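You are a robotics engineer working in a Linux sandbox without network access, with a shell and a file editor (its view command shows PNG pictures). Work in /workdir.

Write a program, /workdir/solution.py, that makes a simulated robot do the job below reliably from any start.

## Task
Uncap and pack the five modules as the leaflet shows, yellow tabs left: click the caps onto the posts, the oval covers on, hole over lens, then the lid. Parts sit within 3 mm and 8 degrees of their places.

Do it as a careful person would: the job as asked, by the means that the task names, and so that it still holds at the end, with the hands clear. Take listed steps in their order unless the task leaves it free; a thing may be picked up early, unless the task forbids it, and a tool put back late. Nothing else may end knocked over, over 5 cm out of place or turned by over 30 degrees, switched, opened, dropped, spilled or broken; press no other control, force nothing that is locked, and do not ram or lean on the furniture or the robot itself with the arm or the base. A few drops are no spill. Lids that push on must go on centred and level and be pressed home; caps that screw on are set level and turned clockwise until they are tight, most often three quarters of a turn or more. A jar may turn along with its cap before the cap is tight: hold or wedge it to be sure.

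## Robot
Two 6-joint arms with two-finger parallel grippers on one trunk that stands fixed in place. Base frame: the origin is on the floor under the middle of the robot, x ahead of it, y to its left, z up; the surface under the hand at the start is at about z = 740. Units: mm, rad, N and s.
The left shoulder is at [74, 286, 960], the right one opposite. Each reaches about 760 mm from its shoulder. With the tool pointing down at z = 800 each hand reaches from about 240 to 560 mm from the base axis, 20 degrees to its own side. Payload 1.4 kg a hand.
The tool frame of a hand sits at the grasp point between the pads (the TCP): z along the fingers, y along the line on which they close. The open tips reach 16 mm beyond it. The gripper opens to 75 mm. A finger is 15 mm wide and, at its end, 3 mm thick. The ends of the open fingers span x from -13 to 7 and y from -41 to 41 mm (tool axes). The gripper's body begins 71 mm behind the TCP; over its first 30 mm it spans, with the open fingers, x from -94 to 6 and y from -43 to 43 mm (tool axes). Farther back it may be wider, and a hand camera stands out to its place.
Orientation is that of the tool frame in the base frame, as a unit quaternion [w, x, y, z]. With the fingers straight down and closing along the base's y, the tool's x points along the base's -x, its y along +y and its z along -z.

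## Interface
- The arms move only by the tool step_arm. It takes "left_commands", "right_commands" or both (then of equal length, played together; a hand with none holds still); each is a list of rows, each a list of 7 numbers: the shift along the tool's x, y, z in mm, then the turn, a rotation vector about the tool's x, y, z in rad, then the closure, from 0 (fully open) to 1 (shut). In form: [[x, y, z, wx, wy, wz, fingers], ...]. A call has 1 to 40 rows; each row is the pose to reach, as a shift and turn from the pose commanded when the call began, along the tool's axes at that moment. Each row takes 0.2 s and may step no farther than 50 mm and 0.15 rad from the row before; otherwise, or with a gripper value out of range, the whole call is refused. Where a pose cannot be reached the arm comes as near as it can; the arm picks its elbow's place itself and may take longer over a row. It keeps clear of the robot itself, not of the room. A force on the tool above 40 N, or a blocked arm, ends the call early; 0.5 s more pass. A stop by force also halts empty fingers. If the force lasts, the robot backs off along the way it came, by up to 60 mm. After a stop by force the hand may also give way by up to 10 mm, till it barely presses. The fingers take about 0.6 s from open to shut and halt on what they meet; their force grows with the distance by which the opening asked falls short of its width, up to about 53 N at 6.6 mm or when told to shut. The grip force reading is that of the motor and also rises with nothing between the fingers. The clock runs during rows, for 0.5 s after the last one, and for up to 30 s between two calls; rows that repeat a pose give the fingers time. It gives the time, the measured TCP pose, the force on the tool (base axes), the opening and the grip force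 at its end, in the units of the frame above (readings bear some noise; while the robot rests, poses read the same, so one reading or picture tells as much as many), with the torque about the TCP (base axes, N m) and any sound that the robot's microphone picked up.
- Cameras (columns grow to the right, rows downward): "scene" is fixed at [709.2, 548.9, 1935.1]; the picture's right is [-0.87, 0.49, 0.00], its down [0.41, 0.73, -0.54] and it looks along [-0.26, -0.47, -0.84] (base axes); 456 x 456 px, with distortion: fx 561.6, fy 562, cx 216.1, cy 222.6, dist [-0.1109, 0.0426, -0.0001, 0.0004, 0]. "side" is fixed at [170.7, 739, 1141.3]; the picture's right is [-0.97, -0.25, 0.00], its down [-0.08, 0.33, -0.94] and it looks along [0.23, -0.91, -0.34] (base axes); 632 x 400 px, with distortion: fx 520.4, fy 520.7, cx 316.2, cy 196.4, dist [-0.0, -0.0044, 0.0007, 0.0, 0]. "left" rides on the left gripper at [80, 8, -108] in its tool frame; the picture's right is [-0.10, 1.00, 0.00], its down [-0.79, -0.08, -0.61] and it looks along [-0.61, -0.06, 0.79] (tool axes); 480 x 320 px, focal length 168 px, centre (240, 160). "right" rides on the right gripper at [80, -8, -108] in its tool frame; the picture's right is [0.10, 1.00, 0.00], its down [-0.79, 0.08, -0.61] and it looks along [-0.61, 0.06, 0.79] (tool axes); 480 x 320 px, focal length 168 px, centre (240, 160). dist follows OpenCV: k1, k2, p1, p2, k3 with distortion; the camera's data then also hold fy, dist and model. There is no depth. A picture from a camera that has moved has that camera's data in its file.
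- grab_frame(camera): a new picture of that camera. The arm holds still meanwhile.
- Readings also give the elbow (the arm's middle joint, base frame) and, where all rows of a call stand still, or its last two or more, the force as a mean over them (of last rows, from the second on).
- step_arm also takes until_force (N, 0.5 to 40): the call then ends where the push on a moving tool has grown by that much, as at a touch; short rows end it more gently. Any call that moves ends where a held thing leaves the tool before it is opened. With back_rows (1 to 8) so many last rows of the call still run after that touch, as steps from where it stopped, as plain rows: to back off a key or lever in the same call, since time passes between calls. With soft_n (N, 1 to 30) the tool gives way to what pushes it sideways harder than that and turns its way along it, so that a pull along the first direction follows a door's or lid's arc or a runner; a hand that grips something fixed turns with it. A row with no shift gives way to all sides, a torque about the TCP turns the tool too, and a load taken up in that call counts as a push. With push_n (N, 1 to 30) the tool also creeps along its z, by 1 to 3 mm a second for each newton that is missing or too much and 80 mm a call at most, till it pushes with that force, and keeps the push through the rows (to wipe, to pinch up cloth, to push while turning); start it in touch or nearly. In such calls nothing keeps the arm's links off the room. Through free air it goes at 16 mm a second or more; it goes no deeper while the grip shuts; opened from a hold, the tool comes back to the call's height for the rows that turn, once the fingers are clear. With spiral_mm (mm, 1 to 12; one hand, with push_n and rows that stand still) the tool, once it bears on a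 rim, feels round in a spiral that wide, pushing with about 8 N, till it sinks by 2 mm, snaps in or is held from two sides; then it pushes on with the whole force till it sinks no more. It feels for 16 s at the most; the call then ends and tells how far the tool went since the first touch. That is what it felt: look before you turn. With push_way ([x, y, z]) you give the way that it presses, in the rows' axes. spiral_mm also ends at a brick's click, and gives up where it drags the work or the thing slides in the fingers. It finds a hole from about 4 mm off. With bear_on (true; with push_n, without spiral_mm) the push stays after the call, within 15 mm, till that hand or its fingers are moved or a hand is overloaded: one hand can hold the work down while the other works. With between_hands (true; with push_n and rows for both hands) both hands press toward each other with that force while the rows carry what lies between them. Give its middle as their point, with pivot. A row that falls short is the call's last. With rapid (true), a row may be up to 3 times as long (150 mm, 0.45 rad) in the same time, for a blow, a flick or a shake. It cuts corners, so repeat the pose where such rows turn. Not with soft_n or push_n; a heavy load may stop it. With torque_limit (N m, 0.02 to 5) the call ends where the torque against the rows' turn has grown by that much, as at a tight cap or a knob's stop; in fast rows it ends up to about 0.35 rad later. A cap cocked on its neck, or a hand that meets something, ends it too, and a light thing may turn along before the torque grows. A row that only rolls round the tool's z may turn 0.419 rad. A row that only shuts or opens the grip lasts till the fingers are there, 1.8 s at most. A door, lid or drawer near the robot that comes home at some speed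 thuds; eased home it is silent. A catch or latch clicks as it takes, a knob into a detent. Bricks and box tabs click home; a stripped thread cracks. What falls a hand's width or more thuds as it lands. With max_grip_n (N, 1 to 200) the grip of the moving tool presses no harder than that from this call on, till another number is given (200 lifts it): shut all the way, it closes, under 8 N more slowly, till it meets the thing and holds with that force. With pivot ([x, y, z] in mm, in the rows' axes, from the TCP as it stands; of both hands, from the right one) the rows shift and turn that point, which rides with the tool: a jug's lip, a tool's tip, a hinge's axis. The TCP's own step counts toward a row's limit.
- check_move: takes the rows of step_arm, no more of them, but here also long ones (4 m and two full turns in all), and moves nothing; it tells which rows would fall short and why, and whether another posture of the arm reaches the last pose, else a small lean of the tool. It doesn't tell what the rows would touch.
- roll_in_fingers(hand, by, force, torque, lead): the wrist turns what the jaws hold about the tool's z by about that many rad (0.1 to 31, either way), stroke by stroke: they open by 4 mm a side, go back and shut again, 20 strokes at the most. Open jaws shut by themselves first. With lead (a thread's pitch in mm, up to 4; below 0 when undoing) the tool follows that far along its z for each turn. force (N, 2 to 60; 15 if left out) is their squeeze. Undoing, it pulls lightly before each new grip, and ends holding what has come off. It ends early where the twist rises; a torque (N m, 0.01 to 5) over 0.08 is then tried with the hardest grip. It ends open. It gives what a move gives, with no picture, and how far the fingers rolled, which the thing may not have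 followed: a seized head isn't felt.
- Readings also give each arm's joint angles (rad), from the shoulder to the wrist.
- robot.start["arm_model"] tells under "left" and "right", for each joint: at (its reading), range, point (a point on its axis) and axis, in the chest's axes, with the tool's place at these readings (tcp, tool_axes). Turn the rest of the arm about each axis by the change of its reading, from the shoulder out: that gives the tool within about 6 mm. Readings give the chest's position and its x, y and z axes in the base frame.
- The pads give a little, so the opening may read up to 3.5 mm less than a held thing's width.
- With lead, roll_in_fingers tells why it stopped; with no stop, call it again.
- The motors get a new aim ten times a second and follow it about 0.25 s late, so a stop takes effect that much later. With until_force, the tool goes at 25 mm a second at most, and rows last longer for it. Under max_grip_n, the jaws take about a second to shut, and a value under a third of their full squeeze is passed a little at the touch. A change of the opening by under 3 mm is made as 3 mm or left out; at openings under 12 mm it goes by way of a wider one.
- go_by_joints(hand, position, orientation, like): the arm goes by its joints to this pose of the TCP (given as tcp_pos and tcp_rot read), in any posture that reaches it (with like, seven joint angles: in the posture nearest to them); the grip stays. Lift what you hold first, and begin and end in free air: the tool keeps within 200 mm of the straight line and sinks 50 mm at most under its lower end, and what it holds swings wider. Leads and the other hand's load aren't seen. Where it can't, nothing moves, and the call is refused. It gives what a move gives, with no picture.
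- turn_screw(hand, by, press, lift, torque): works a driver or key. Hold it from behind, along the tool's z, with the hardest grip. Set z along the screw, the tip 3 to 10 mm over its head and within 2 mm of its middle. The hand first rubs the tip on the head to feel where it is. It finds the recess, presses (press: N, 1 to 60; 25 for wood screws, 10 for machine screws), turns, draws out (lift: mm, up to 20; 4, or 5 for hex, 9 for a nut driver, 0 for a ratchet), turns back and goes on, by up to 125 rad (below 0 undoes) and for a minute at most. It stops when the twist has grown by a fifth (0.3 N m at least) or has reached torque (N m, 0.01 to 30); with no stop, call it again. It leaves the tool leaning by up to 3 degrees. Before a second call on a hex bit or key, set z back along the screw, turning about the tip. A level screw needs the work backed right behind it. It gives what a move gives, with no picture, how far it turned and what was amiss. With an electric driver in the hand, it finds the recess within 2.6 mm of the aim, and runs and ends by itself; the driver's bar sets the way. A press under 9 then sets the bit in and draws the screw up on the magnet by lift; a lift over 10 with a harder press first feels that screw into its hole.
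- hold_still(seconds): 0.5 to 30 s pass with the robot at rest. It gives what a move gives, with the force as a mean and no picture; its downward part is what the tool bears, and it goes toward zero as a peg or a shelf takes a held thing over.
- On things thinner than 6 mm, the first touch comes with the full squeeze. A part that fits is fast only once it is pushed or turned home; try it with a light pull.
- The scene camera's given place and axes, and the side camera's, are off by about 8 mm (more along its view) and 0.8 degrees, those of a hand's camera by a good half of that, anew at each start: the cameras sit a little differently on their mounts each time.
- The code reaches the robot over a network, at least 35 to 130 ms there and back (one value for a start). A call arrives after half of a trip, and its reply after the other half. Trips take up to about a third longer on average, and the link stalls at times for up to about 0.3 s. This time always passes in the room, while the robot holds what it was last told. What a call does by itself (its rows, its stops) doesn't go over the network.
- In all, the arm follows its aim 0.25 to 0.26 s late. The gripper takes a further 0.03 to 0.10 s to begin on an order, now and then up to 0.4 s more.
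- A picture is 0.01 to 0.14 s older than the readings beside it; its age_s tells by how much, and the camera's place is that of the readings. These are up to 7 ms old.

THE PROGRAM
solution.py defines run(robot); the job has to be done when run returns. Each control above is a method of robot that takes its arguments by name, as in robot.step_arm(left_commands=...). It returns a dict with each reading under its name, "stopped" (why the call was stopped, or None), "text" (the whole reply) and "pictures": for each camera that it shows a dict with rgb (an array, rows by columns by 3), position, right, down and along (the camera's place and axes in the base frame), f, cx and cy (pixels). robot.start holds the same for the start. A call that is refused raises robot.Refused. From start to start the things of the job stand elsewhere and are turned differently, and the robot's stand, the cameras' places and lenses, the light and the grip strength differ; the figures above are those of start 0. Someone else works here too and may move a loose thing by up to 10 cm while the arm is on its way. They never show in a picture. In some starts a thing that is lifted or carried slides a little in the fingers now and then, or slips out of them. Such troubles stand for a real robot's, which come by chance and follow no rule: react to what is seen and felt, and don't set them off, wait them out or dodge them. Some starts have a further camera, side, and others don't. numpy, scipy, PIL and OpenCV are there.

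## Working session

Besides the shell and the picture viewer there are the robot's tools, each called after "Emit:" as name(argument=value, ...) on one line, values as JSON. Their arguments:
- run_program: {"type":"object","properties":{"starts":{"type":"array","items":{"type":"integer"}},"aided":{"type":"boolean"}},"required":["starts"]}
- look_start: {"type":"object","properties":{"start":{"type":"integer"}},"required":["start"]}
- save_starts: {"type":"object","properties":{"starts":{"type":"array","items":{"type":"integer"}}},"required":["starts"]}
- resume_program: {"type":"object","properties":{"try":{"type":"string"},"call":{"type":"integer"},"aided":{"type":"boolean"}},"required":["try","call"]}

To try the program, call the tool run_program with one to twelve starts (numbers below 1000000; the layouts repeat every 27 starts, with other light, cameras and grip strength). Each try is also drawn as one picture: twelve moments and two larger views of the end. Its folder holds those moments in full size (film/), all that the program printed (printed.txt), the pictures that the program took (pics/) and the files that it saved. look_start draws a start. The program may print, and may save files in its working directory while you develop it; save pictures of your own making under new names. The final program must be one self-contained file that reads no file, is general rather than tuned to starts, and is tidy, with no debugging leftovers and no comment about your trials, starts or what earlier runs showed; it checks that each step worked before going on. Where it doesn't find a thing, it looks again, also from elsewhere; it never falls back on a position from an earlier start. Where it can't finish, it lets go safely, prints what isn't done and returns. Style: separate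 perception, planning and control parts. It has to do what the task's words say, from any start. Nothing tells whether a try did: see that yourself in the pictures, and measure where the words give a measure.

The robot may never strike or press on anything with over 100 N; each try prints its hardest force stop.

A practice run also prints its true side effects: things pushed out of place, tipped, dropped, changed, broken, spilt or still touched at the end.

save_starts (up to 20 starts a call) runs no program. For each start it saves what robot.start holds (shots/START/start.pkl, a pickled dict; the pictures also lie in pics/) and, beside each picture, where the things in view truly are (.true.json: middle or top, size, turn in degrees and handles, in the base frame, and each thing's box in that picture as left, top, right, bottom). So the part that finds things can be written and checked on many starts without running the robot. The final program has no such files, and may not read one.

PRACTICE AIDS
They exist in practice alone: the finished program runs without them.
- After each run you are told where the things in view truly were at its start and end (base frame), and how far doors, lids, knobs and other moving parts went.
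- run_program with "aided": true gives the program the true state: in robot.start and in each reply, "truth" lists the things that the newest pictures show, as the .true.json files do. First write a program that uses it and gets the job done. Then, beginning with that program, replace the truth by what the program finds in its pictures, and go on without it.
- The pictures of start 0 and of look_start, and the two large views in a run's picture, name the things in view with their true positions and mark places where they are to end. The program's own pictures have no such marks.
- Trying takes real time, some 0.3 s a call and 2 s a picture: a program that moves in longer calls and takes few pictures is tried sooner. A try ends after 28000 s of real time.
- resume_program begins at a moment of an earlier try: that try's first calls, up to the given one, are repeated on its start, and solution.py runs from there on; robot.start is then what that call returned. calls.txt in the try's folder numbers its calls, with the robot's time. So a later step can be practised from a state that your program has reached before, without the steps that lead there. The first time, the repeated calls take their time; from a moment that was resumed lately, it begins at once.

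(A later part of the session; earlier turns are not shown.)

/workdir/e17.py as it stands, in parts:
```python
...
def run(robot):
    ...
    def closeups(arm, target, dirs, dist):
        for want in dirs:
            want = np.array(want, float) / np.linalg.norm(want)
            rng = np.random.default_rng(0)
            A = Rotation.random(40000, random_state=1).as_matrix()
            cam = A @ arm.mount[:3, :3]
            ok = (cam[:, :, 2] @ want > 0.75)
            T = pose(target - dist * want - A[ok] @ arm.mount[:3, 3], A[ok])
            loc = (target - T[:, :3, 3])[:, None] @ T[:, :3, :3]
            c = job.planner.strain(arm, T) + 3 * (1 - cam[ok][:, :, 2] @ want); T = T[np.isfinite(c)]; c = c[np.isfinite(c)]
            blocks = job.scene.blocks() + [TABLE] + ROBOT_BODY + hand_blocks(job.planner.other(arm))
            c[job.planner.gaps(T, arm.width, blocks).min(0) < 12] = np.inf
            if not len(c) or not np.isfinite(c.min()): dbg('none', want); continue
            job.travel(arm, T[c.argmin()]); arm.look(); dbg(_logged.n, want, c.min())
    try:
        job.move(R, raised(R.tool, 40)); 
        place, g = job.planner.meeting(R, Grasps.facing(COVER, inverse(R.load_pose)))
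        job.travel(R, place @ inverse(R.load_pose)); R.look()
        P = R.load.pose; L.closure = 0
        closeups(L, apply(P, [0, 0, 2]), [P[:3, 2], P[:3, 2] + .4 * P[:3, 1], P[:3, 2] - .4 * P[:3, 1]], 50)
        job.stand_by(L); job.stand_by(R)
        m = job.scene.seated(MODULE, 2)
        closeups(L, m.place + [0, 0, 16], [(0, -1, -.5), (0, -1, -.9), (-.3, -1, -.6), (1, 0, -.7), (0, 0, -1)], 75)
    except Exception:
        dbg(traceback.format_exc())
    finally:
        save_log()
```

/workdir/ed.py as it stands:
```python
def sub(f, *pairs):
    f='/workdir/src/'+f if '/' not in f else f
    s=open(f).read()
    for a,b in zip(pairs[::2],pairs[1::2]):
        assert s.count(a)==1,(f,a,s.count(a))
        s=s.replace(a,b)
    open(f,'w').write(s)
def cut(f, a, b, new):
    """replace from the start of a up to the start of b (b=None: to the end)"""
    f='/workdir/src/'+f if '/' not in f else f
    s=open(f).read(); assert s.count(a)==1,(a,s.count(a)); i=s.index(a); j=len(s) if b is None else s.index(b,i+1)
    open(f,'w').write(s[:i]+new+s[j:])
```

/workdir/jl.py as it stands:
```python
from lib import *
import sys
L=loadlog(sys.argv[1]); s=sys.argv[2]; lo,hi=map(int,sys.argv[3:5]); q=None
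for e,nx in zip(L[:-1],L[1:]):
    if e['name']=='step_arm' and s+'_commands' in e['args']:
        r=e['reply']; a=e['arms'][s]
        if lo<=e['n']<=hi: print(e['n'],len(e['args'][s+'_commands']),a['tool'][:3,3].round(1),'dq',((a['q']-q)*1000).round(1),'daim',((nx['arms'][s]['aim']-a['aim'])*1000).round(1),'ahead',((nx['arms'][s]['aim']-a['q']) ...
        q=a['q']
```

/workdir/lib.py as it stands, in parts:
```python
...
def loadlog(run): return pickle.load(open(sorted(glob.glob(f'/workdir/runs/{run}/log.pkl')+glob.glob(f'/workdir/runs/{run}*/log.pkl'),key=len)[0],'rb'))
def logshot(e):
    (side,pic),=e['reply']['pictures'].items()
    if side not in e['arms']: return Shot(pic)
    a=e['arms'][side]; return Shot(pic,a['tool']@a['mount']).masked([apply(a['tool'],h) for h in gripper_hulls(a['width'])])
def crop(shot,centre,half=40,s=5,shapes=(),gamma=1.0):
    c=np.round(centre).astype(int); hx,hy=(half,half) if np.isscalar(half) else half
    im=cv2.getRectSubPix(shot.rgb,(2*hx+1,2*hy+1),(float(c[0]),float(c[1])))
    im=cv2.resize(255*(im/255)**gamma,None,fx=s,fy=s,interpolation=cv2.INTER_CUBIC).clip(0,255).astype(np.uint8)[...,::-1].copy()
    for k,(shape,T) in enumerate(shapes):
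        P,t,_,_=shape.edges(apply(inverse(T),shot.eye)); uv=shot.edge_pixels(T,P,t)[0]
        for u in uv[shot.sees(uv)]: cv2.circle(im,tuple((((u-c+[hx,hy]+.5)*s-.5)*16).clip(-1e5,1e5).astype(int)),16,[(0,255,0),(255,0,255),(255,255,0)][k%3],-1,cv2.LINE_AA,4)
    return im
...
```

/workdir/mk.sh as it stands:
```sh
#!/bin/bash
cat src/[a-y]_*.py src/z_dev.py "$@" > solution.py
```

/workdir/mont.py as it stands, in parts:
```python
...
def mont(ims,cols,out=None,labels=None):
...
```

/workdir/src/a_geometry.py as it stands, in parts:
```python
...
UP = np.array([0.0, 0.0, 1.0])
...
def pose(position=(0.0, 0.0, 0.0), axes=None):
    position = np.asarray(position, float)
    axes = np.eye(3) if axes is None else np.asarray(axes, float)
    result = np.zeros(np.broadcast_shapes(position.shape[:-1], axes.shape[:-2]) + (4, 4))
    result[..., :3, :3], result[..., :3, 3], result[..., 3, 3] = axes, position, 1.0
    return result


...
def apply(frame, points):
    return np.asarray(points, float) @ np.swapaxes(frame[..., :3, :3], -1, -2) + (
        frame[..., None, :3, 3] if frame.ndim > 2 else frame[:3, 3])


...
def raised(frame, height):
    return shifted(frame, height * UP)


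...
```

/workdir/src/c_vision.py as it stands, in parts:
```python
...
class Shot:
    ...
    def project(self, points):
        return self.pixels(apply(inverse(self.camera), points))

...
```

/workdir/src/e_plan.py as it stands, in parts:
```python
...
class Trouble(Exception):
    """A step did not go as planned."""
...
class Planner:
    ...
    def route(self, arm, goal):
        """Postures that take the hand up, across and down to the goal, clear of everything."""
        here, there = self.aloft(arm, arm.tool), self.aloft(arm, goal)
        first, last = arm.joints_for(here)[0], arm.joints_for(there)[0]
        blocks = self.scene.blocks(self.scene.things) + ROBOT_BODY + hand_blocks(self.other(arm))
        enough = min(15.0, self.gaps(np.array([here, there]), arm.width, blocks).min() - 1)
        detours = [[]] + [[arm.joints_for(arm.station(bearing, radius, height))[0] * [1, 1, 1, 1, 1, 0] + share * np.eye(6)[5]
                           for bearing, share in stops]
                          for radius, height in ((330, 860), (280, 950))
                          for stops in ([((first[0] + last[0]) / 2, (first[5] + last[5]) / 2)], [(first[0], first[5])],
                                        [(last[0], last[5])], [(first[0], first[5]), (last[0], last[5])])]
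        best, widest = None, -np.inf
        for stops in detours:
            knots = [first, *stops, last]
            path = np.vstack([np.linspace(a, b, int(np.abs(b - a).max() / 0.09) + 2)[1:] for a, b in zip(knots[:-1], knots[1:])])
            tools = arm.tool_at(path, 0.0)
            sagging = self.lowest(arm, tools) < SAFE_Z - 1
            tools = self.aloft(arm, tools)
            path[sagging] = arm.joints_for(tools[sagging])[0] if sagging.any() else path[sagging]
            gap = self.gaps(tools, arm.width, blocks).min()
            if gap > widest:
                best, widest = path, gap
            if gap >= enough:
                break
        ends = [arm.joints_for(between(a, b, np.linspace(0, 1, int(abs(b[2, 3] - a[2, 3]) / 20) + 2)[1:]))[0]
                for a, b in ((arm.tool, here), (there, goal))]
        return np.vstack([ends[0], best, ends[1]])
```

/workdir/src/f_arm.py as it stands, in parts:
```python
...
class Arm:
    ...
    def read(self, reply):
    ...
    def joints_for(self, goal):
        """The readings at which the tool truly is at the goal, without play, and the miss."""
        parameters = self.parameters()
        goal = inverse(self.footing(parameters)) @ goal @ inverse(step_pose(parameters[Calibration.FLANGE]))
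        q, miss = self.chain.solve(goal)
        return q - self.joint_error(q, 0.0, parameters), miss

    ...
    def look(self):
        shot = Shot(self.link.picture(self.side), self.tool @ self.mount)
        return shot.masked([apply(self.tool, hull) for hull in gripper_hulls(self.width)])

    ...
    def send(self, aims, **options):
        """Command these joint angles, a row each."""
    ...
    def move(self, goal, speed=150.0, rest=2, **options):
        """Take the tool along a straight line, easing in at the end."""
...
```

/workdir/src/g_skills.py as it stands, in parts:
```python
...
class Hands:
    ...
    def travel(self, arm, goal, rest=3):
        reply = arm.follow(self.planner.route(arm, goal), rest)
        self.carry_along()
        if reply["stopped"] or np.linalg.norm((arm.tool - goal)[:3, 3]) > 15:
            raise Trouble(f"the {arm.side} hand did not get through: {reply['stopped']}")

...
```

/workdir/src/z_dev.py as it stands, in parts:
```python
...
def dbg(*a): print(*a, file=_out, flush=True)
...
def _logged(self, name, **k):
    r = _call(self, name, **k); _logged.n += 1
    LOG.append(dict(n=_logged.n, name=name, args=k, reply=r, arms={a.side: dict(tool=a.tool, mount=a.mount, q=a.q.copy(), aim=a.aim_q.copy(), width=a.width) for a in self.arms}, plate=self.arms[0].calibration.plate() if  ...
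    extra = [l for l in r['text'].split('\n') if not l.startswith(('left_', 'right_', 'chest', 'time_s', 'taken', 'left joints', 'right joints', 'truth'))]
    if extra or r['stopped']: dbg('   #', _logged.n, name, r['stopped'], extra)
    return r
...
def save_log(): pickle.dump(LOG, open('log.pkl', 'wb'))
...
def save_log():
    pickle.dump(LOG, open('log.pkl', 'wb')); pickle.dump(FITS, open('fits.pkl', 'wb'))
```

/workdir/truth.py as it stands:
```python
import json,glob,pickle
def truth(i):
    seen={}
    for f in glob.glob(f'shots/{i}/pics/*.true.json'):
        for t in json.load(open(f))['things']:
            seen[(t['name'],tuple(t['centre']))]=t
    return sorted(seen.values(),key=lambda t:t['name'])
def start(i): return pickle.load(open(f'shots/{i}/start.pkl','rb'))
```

View /workdir/v/a.png

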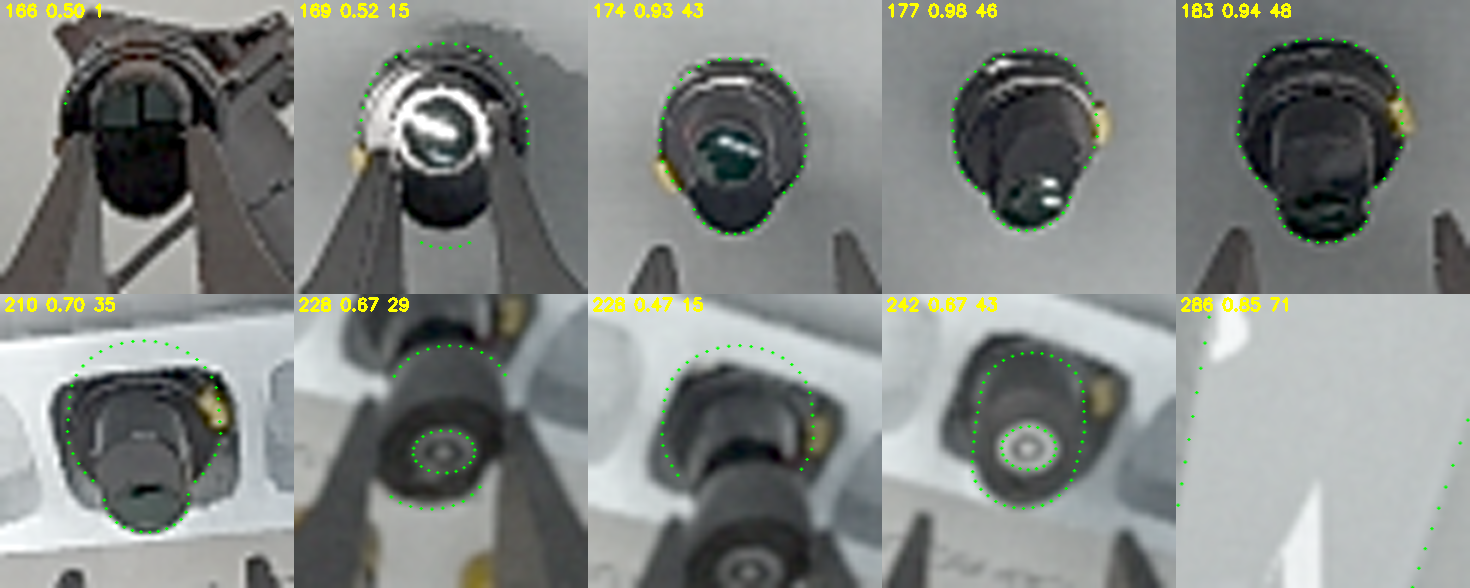

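```bash
cd /workdir && python jl.py 031 left 0 999; cat > t.py <<'E'
from lib import *
for e in loadlog('031')[-3:]:
    print(e['n'],e['name'],e['arms']['left']['q'],e['arms']['left']['aim'],e['arms']['left']['tool'][:3,3],e['reply'].get('left_force'),e['reply'].get('time_s'), {k:len(v) for k,v in e['args'].items()})
print(e['reply']['text'][-200:])
E
python t.py
```

```text
239 step_arm [ 0.68  0.18  1.77  1.15  1.54 -0.49] [-0.54  0.27  1.83  1.02  1.54  0.01] [299.55 136.37 942.  ] [-0.1, -0.6, -2.7] 449.2 {'left_commands': 16}
240 step_arm [ 0.82  0.24  2.21  0.03  1.3  -0.57] [ 0.69  0.16  1.74  1.18  1.54 -0.51] [325.97  -3.57 849.08] [-2.5, 7.4, 7.9] 453.0 {'left_commands': 16}
241 step_arm [ 0.78  0.32  2.6  -0.9   1.13 -0.56] [ 0.84  0.27  2.22 -0.09  1.19 -0.58] [326.08 -21.76 844.45] [1.5, 14.1, 2.1] 456.6 {'left_commands': 15}
right_elbow: [215.8, -253.0, 1182.1]
left joints allow a turn about the tool's z of: [1.396, -2.618]
chest position: [-0.1, -0.2, 959.8]
chest axes: [[1.0, 0.0, 0.0], [0.0, 1.0, 0.0], [0.0, 0.0, 1.0]]Traceback (most recent call last):
  File "/workdir/jl.py", line 7, in <module>
    if lo<=e['n']<=hi: print(e['n'],len(e['args'][s+'_commands']),a['tool'][:3,3].round(1),'dq',((a['q']-q)*1000).round(1),'daim',((nx['arms'][s]['aim']-a['aim'])*1000).round(1),'ahead',((nx['arms'][s]['aim']-a['q'])*1000).round())
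                                                                                                  ~~~~~~^~
TypeError: unsupported operand type(s) for -: 'float' and 'NoneType'
```

```bash
cd /workdir && python - <<'E'
from ed import *
sub('e_plan.py','''        ends = [arm.joints_for(between''','''        if widest < min(enough, 0):
            raise Trouble(f"the {arm.side} hand finds no free way")
        ends = [arm.joints_for(between''')
s=open('e17.py').read()
s=s.replace("closeups(L, apply(P, [0, 0, 2]), [P[:3, 2], P[:3, 2] + .4 * P[:3, 1], P[:3, 2] - .4 * P[:3, 1]], 50)","""W = P @ pose(-60 * UP) @ g.grips; job.travel(L, W); L.look()
        for d in ([-35, 0, 0], [-55, 0, 25], [-60, 0, 45]):
            job.move(L, W @ pose(d)); L.look()
        job.move(L, W)""")
s=s.replace("job.travel(arm, T[c.argmin()]); arm.look(); dbg(_logged.n, want, c.min())","""try: job.travel(arm, T[c.argmin()]); arm.look(); dbg(_logged.n, want, c.min())
            except Trouble as e: dbg(e)""")
open('e17.py','w').write(s)
E
./mk.sh e17.py; cat > t.py <<'E'
from lib import *
ims=[]
for e in loadlog('032'):
    if e['name']=='grab_frame' and e['args']['camera']=='left':
        sh=logshot(e); T=[t for t in e['reply']['truth'] if t['name'].startswith(('oval','samp'))]
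        t=min(T,key=lambda t:np.linalg.norm(sh.eye-t['centre'])); print(e['n'],t['name'],t['centre'],np.linalg.norm(sh.eye-t['centre']))
        ims.append(crop(sh,sh.project(np.array(t['centre'])),45,4,[],.5))
mont(ims,4,'v/a.png')
E
```

```text
(no output)
```

Emit:
resume_program(try="029_start24", call=235, aided=true)

```text
start 24: the program ran to its end; ended at 496 s after 26 calls; force stops 0; side effects: strip cover is still touched; picture: runs/032_start24/film.png
truly, at the start (base frame, mm): blister strip middle [310.0, -299.0, 746.0], turned -86.0 degrees; sample module middle [412.0, 304.0, 758.0], turned -71.0 degrees; sample module middle [379.0, 205.0, 758.0], turned -166.0 degrees; sample module middle [338.0, 271.0, 758.0], turned 4.0 degrees; sample module middle [295.0, 338.0, 758.0], turned -126.0 degrees; sample module middle [261.0, 236.0, 758.0], turned 54.0 degrees; round transport cap middle [412.0, 304.0, 765.0], turned -71.0 degrees; oval face cover middle [406.0, -262.0, 753.0], turned 169.0 degrees; round transport cap middle [379.0, 205.0, 765.0], turned -166.0 degrees; oval face cover middle [461.0, -327.0, 753.0], turned 99.0 degrees; round transport cap middle [338.0, 271.0, 765.0], turned 4.0 degrees; oval face cover middle [616.0, -304.0, 745.0], turned 54.0 degrees; round transport cap middle [295.0, 338.0, 765.0], turned -126.0 degrees; oval face cover middle [477.0, -455.0, 745.0], turned 40.0 degrees; round transport cap middle [261.0, 236.0, 765.0], turned 54.0 degrees; oval face cover middle [475.0, -400.0, 753.0], turned 17.0 degrees
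truly, at the end (base frame, mm): blister strip middle [345.0, -21.0, 756.0], turned -90.0 degrees; sample module middle [412.0, 304.0, 758.0], turned -71.0 degrees; sample module middle [379.0, 205.0, 758.0], turned -166.0 degrees; sample module middle [338.0, 271.0, 758.0], turned 4.0 degrees; sample module middle [295.0, 338.0, 758.0], turned -126.0 degrees; sample module middle [345.0, -21.0, 761.0], turned -89.0 degrees; round transport cap middle [412.0, 304.0, 765.0], turned -71.0 degrees; oval face cover middle [327.0, -449.0, 883.0], turned -132.0 degrees; round transport cap middle [379.0, 205.0, 765.0], turned -166.0 degrees; oval face cover middle [461.0, -327.0, 753.0], turned 99.0 degrees; round transport cap middle [338.0, 271.0, 765.0], turned 4.0 degrees; oval face cover middle [616.0, -304.0, 745.0], turned 54.0 degrees; round transport cap middle [295.0, 338.0, 765.0], turned -126.0 degrees; oval face cover middle [477.0, -455.0, 745.0], turned 40.0 degrees; round transport cap middle [420.0, -20.0, 767.0], turned -136.0 degrees; oval face cover middle [475.0, -400.0, 753.0], turned 17.0 degrees
```

```bash
cd /workdir && cat runs/032*/dev.txt; rm v/a.png; python t.py
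```

```text
254 [ 0.   -0.89 -0.45] 0.1239420266504131
256 [ 0.   -0.74 -0.67] 0.34388440070945747
258 [-0.25 -0.83 -0.5 ] 0.21974036461094815
261 [ 0.82  0.   -0.57] 0.4572026281663195
none [ 0.  0. -1.]
241 sample module [379.0, 205.0, 758.0] 86.39967369199077
243 sample module [379.0, 205.0, 758.0] 108.15394659919643
245 sample module [379.0, 205.0, 758.0] 123.85109241854087
247 sample module [379.0, 205.0, 758.0] 133.39108459783543
254 sample module [345.0, -21.0, 761.0] 78.24689146662318
256 sample module [345.0, -21.0, 761.0] 79.43216562475733
258 sample module [345.0, -21.0, 761.0] 79.81759112971933
261 sample module [345.0, -21.0, 761.0] 80.93602724733954
```

View /workdir/v/a.png

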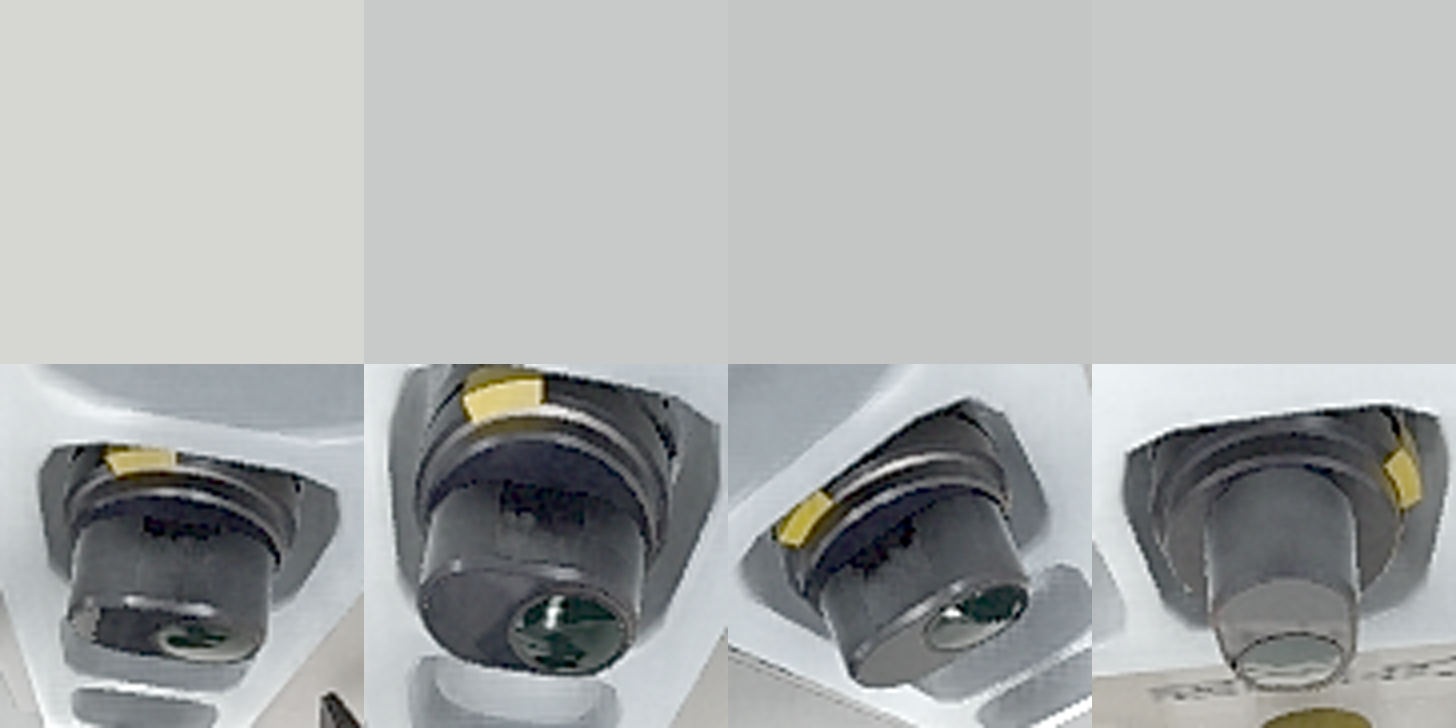

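```bash
cd /workdir && cat > t.py <<'E'
from lib import *
ims=[]
for e in loadlog('032'):
    if e['name']=='grab_frame' and e['args']['camera']=='left' and e['n']<250:
        sh=logshot(e); P=apply(e['arms']['right']['tool'],[0,0,18]); print(np.linalg.norm(sh.eye-P))
        ims.append(crop(sh,sh.project(P),30,6,[],.4))
mont(ims,4,'v/a.png')
E
python t.py
```

```text
198.16840642747925
182.60788840773657
153.20266118076677
131.84984952897582
```

View /workdir/v/a.png

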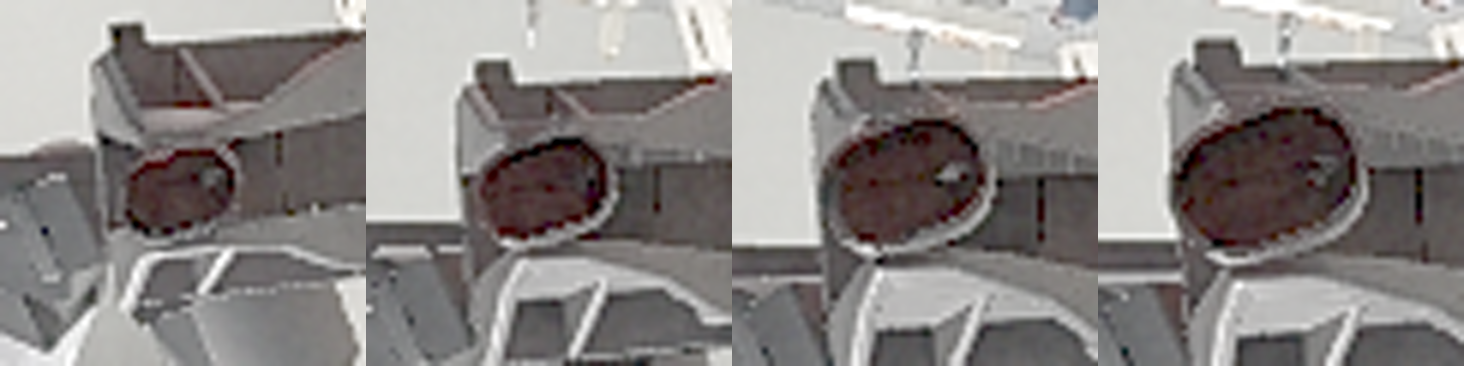

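```bash
cd /workdir && cat > e18.py <<'E'
import traceback
def run(robot):
    job, v = pickle.load(open('/workdir/runs/029_start24/ck235.pkl', 'rb')); job.link.robot = robot; _logged.n = 235
    R = job.right
    try:
        job.move(R, raised(R.tool, 30)); R.send([R.q] * 3)
        rng = np.random.default_rng(1)
        for j in range(6):
            for k, step in enumerate([10, 4, 4, -10, -4, -4, 4, -4, 15, -15]):
                s = np.sign(step); aim = R.q.copy(); q0 = R.q.copy()
                aim[j] += (step * 1e-3 if j > 2 else step * .5e-3) + s * [7, 24, 15, 18, 14, 13][j] * 1e-3
                res = []
                for n in (2, 1, 3):
                    R.send([aim] * n); res.append((R.q - q0)[j] * 1000)
                dbg(j, step, np.array(res).round(1), 'ahead %.1f' % ((aim - R.q)[j] * 1000), 'others %.1f' % (np.abs(np.delete(R.q - q0, j)).max() * 1000))
    except Exception:
        dbg(traceback.format_exc())
    finally:
        save_log()
E
./mk.sh e18.py
```

```text
(no output)
```

Emit:
resume_program(try="029_start24", call=235)

```text
start 24: the program ran to its end; ended at 618 s after 182 calls; force stops 0; side effects: strip cover is still touched; picture: runs/033_start24/film.png
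truly, at the start (base frame, mm): blister strip middle [310.0, -299.0, 746.0], turned -86.0 degrees; sample module middle [412.0, 304.0, 758.0], turned -71.0 degrees; sample module middle [379.0, 205.0, 758.0], turned -166.0 degrees; sample module middle [338.0, 271.0, 758.0], turned 4.0 degrees; sample module middle [295.0, 338.0, 758.0], turned -126.0 degrees; sample module middle [261.0, 236.0, 758.0], turned 54.0 degrees; round transport cap middle [412.0, 304.0, 765.0], turned -71.0 degrees; oval face cover middle [406.0, -262.0, 753.0], turned 169.0 degrees; round transport cap middle [379.0, 205.0, 765.0], turned -166.0 degrees; oval face cover middle [461.0, -327.0, 753.0], turned 99.0 degrees; round transport cap middle [338.0, 271.0, 765.0], turned 4.0 degrees; oval face cover middle [616.0, -304.0, 745.0], turned 54.0 degrees; round transport cap middle [295.0, 338.0, 765.0], turned -126.0 degrees; oval face cover middle [477.0, -455.0, 745.0], turned 40.0 degrees; round transport cap middle [261.0, 236.0, 765.0], turned 54.0 degrees; oval face cover middle [475.0, -400.0, 753.0], turned 17.0 degrees
truly, at the end (base frame, mm): blister strip middle [345.0, -21.0, 756.0], turned -90.0 degrees; sample module middle [412.0, 304.0, 758.0], turned -71.0 degrees; sample module middle [379.0, 205.0, 758.0], turned -166.0 degrees; sample module middle [338.0, 271.0, 758.0], turned 4.0 degrees; sample module middle [295.0, 338.0, 758.0], turned -126.0 degrees; sample module middle [345.0, -21.0, 761.0], turned -89.0 degrees; round transport cap middle [412.0, 304.0, 765.0], turned -71.0 degrees; oval face cover middle [339.0, -29.0, 794.0], turned -92.0 degrees; round transport cap middle [379.0, 205.0, 765.0], turned -166.0 degrees; oval face cover middle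 [461.0, -327.0, 753.0], turned 99.0 degrees; round transport cap middle [338.0, 271.0, 765.0], turned 4.0 degrees; oval face cover middle [616.0, -304.0, 745.0], turned 54.0 degrees; round transport cap middle [295.0, 338.0, 765.0], turned -126.0 degrees; oval face cover middle [477.0, -455.0, 745.0], turned 40.0 degrees; round transport cap middle [420.0, -20.0, 767.0], turned -136.0 degrees; oval face cover middle [475.0, -400.0, 753.0], turned 17.0 degrees
```

```bash
cd /workdir && cat runs/033*/dev.txt
```

```text
0 10 [5.9 5.9 6.1] ahead 5.9 others 1.9
0 4 [0.5 0.5 0.7] ahead 8.3 others 1.9
0 4 [0.2 0.2 0.9] ahead 8.1 others 0.5
0 -10 [-6.9 -6.9 -6.9] ahead -5.1 others 1.4
0 -4 [-1.3 -1.5 -1.6] ahead -7.4 others 0.2
0 -4 [-1.3 -1.3 -1.5] ahead -7.5 others 0.3
0 4 [5.9 5.9 6.6] ahead 2.4 others 0.7
0 -4 [-6.3 -6.3 -6.3] ahead -2.7 others 1.1
0 15 [6.9 7.2 7.2] ahead 7.3 others 0.5
0 -15 [-9.1 -9.1 -9.4] ahead -5.1 others 1.4
1 10 [ 9.5 10.3 10.3] ahead 18.7 others 2.0
1 4 [7.4 7.6 7.6] ahead 18.4 others 1.9
1 4 [5.4 5.7 5.7] ahead 20.3 others 1.5
1 -10 [-4.8 -5.  -5.2] ahead -23.8 others 3.1
1 -4 [-0.2 -0.2 -0.7] ahead -25.3 others 0.5
1 -4 [ 0.3  0.1 -0. ] ahead -26.0 others 1.4
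1 4 [3.6 4.3 4.5] ahead 21.5 others 3.5
1 -4 [-3.6 -4.2 -4.4] ahead -21.6 others 2.4
1 15 [4.6 4.7 4.8] ahead 26.7 others 2.3
1 -15 [-4.4 -4.4 -4.7] ahead -26.8 others 2.2
2 10 [3.3 3.5 3.7] ahead 16.3 others 2.2
2 4 [0.7 0.8 1. ] ahead 16.0 others 0.5
2 4 [0.4 0.6 0.8] ahead 16.2 others 0.6
2 -10 [-0.2 -0.5 -0.7] ahead -19.3 others 1.6
2 -4 [0.6 0.4 0.3] ahead -17.3 others 1.7
2 -4 [-0.  -0.9 -1.2] ahead -15.8 others 0.7
2 4 [4.  3.6 4.7] ahead 12.3 others 1.6
2 -4 [-1.1 -1.3 -1.5] ahead -15.5 others 2.0
2 15 [7.2 7.4 7.6] ahead 14.9 others 2.5
2 -15 [ 0.2 -0.  -0.2] ahead -22.3 others 1.4
3 10 [3.1 3.2 3.3] ahead 24.7 others 3.6
3 4 [1.9 1.9 1.4] ahead 20.6 others 0.9
3 4 [-0.1 -0.1  0.1] ahead 21.9 others 0.3
3 -10 [-1.9 -2.  -2.1] ahead -25.9 others 2.1
3 -4 [-0.2 -0.2 -0.2] ahead -21.8 others 2.1
3 -4 [0.5 0.5 0.5] ahead -22.5 others 1.6
3 4 [1.8 1.8 1.9] ahead 20.1 others 1.5
3 -4 [-1.9 -1.9 -1.9] ahead -20.1 others 0.6
3 15 [4.3 3.6 3.7] ahead 29.3 others 1.2
3 -15 [-10.6 -10.7 -10.8] ahead -22.2 others 2.4
4 10 [5.  6.9 6.9] ahead 17.1 others 2.7
4 4 [-0.  -0.   0.1] ahead 17.9 others 1.0
4 4 [0. 0. 0.] ahead 18.0 others 0.0
4 -10 [-6.1 -6.1 -6.1] ahead -17.9 others 1.9
4 -4 [-0.2 -0.2 -0.2] ahead -17.8 others 0.5
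4 -4 [-0.1 -0.1 -0.1] ahead -17.9 others 0.2
4 4 [6.1 6.1 6.1] ahead 11.9 others 1.9
4 -4 [-3.6 -3.6 -3.6] ahead -14.4 others 1.9
4 15 [11.8 13.6 14.2] ahead 14.8 others 1.9
4 -15 [-5.3 -5.3 -5.4] ahead -23.6 others 1.4
5 10 [12.1 14.1 14.1] ahead 8.9 others 1.9
5 4 [9. 9. 9.] ahead 8.0 others 0.4
5 4 [8. 8. 8.] ahead 9.0 others 0.1
5 -10 [-5. -5. -5.] ahead -18.0 others 0.4
5 -4 [ 0.   0.  -0.1] ahead -16.9 others 0.9
5 -4 [0. 0. 0.] ahead -17.0 others 0.4
5 4 [11.  11.1 11.1] ahead 5.9 others 0.4
5 -4 [-6. -6. -6.] ahead -11.0 others 0.3
5 15 [17.9 18.  17.9] ahead 10.1 others 1.0
5 -15 [-14. -16. -16.] ahead -12.0 others 0.5
```

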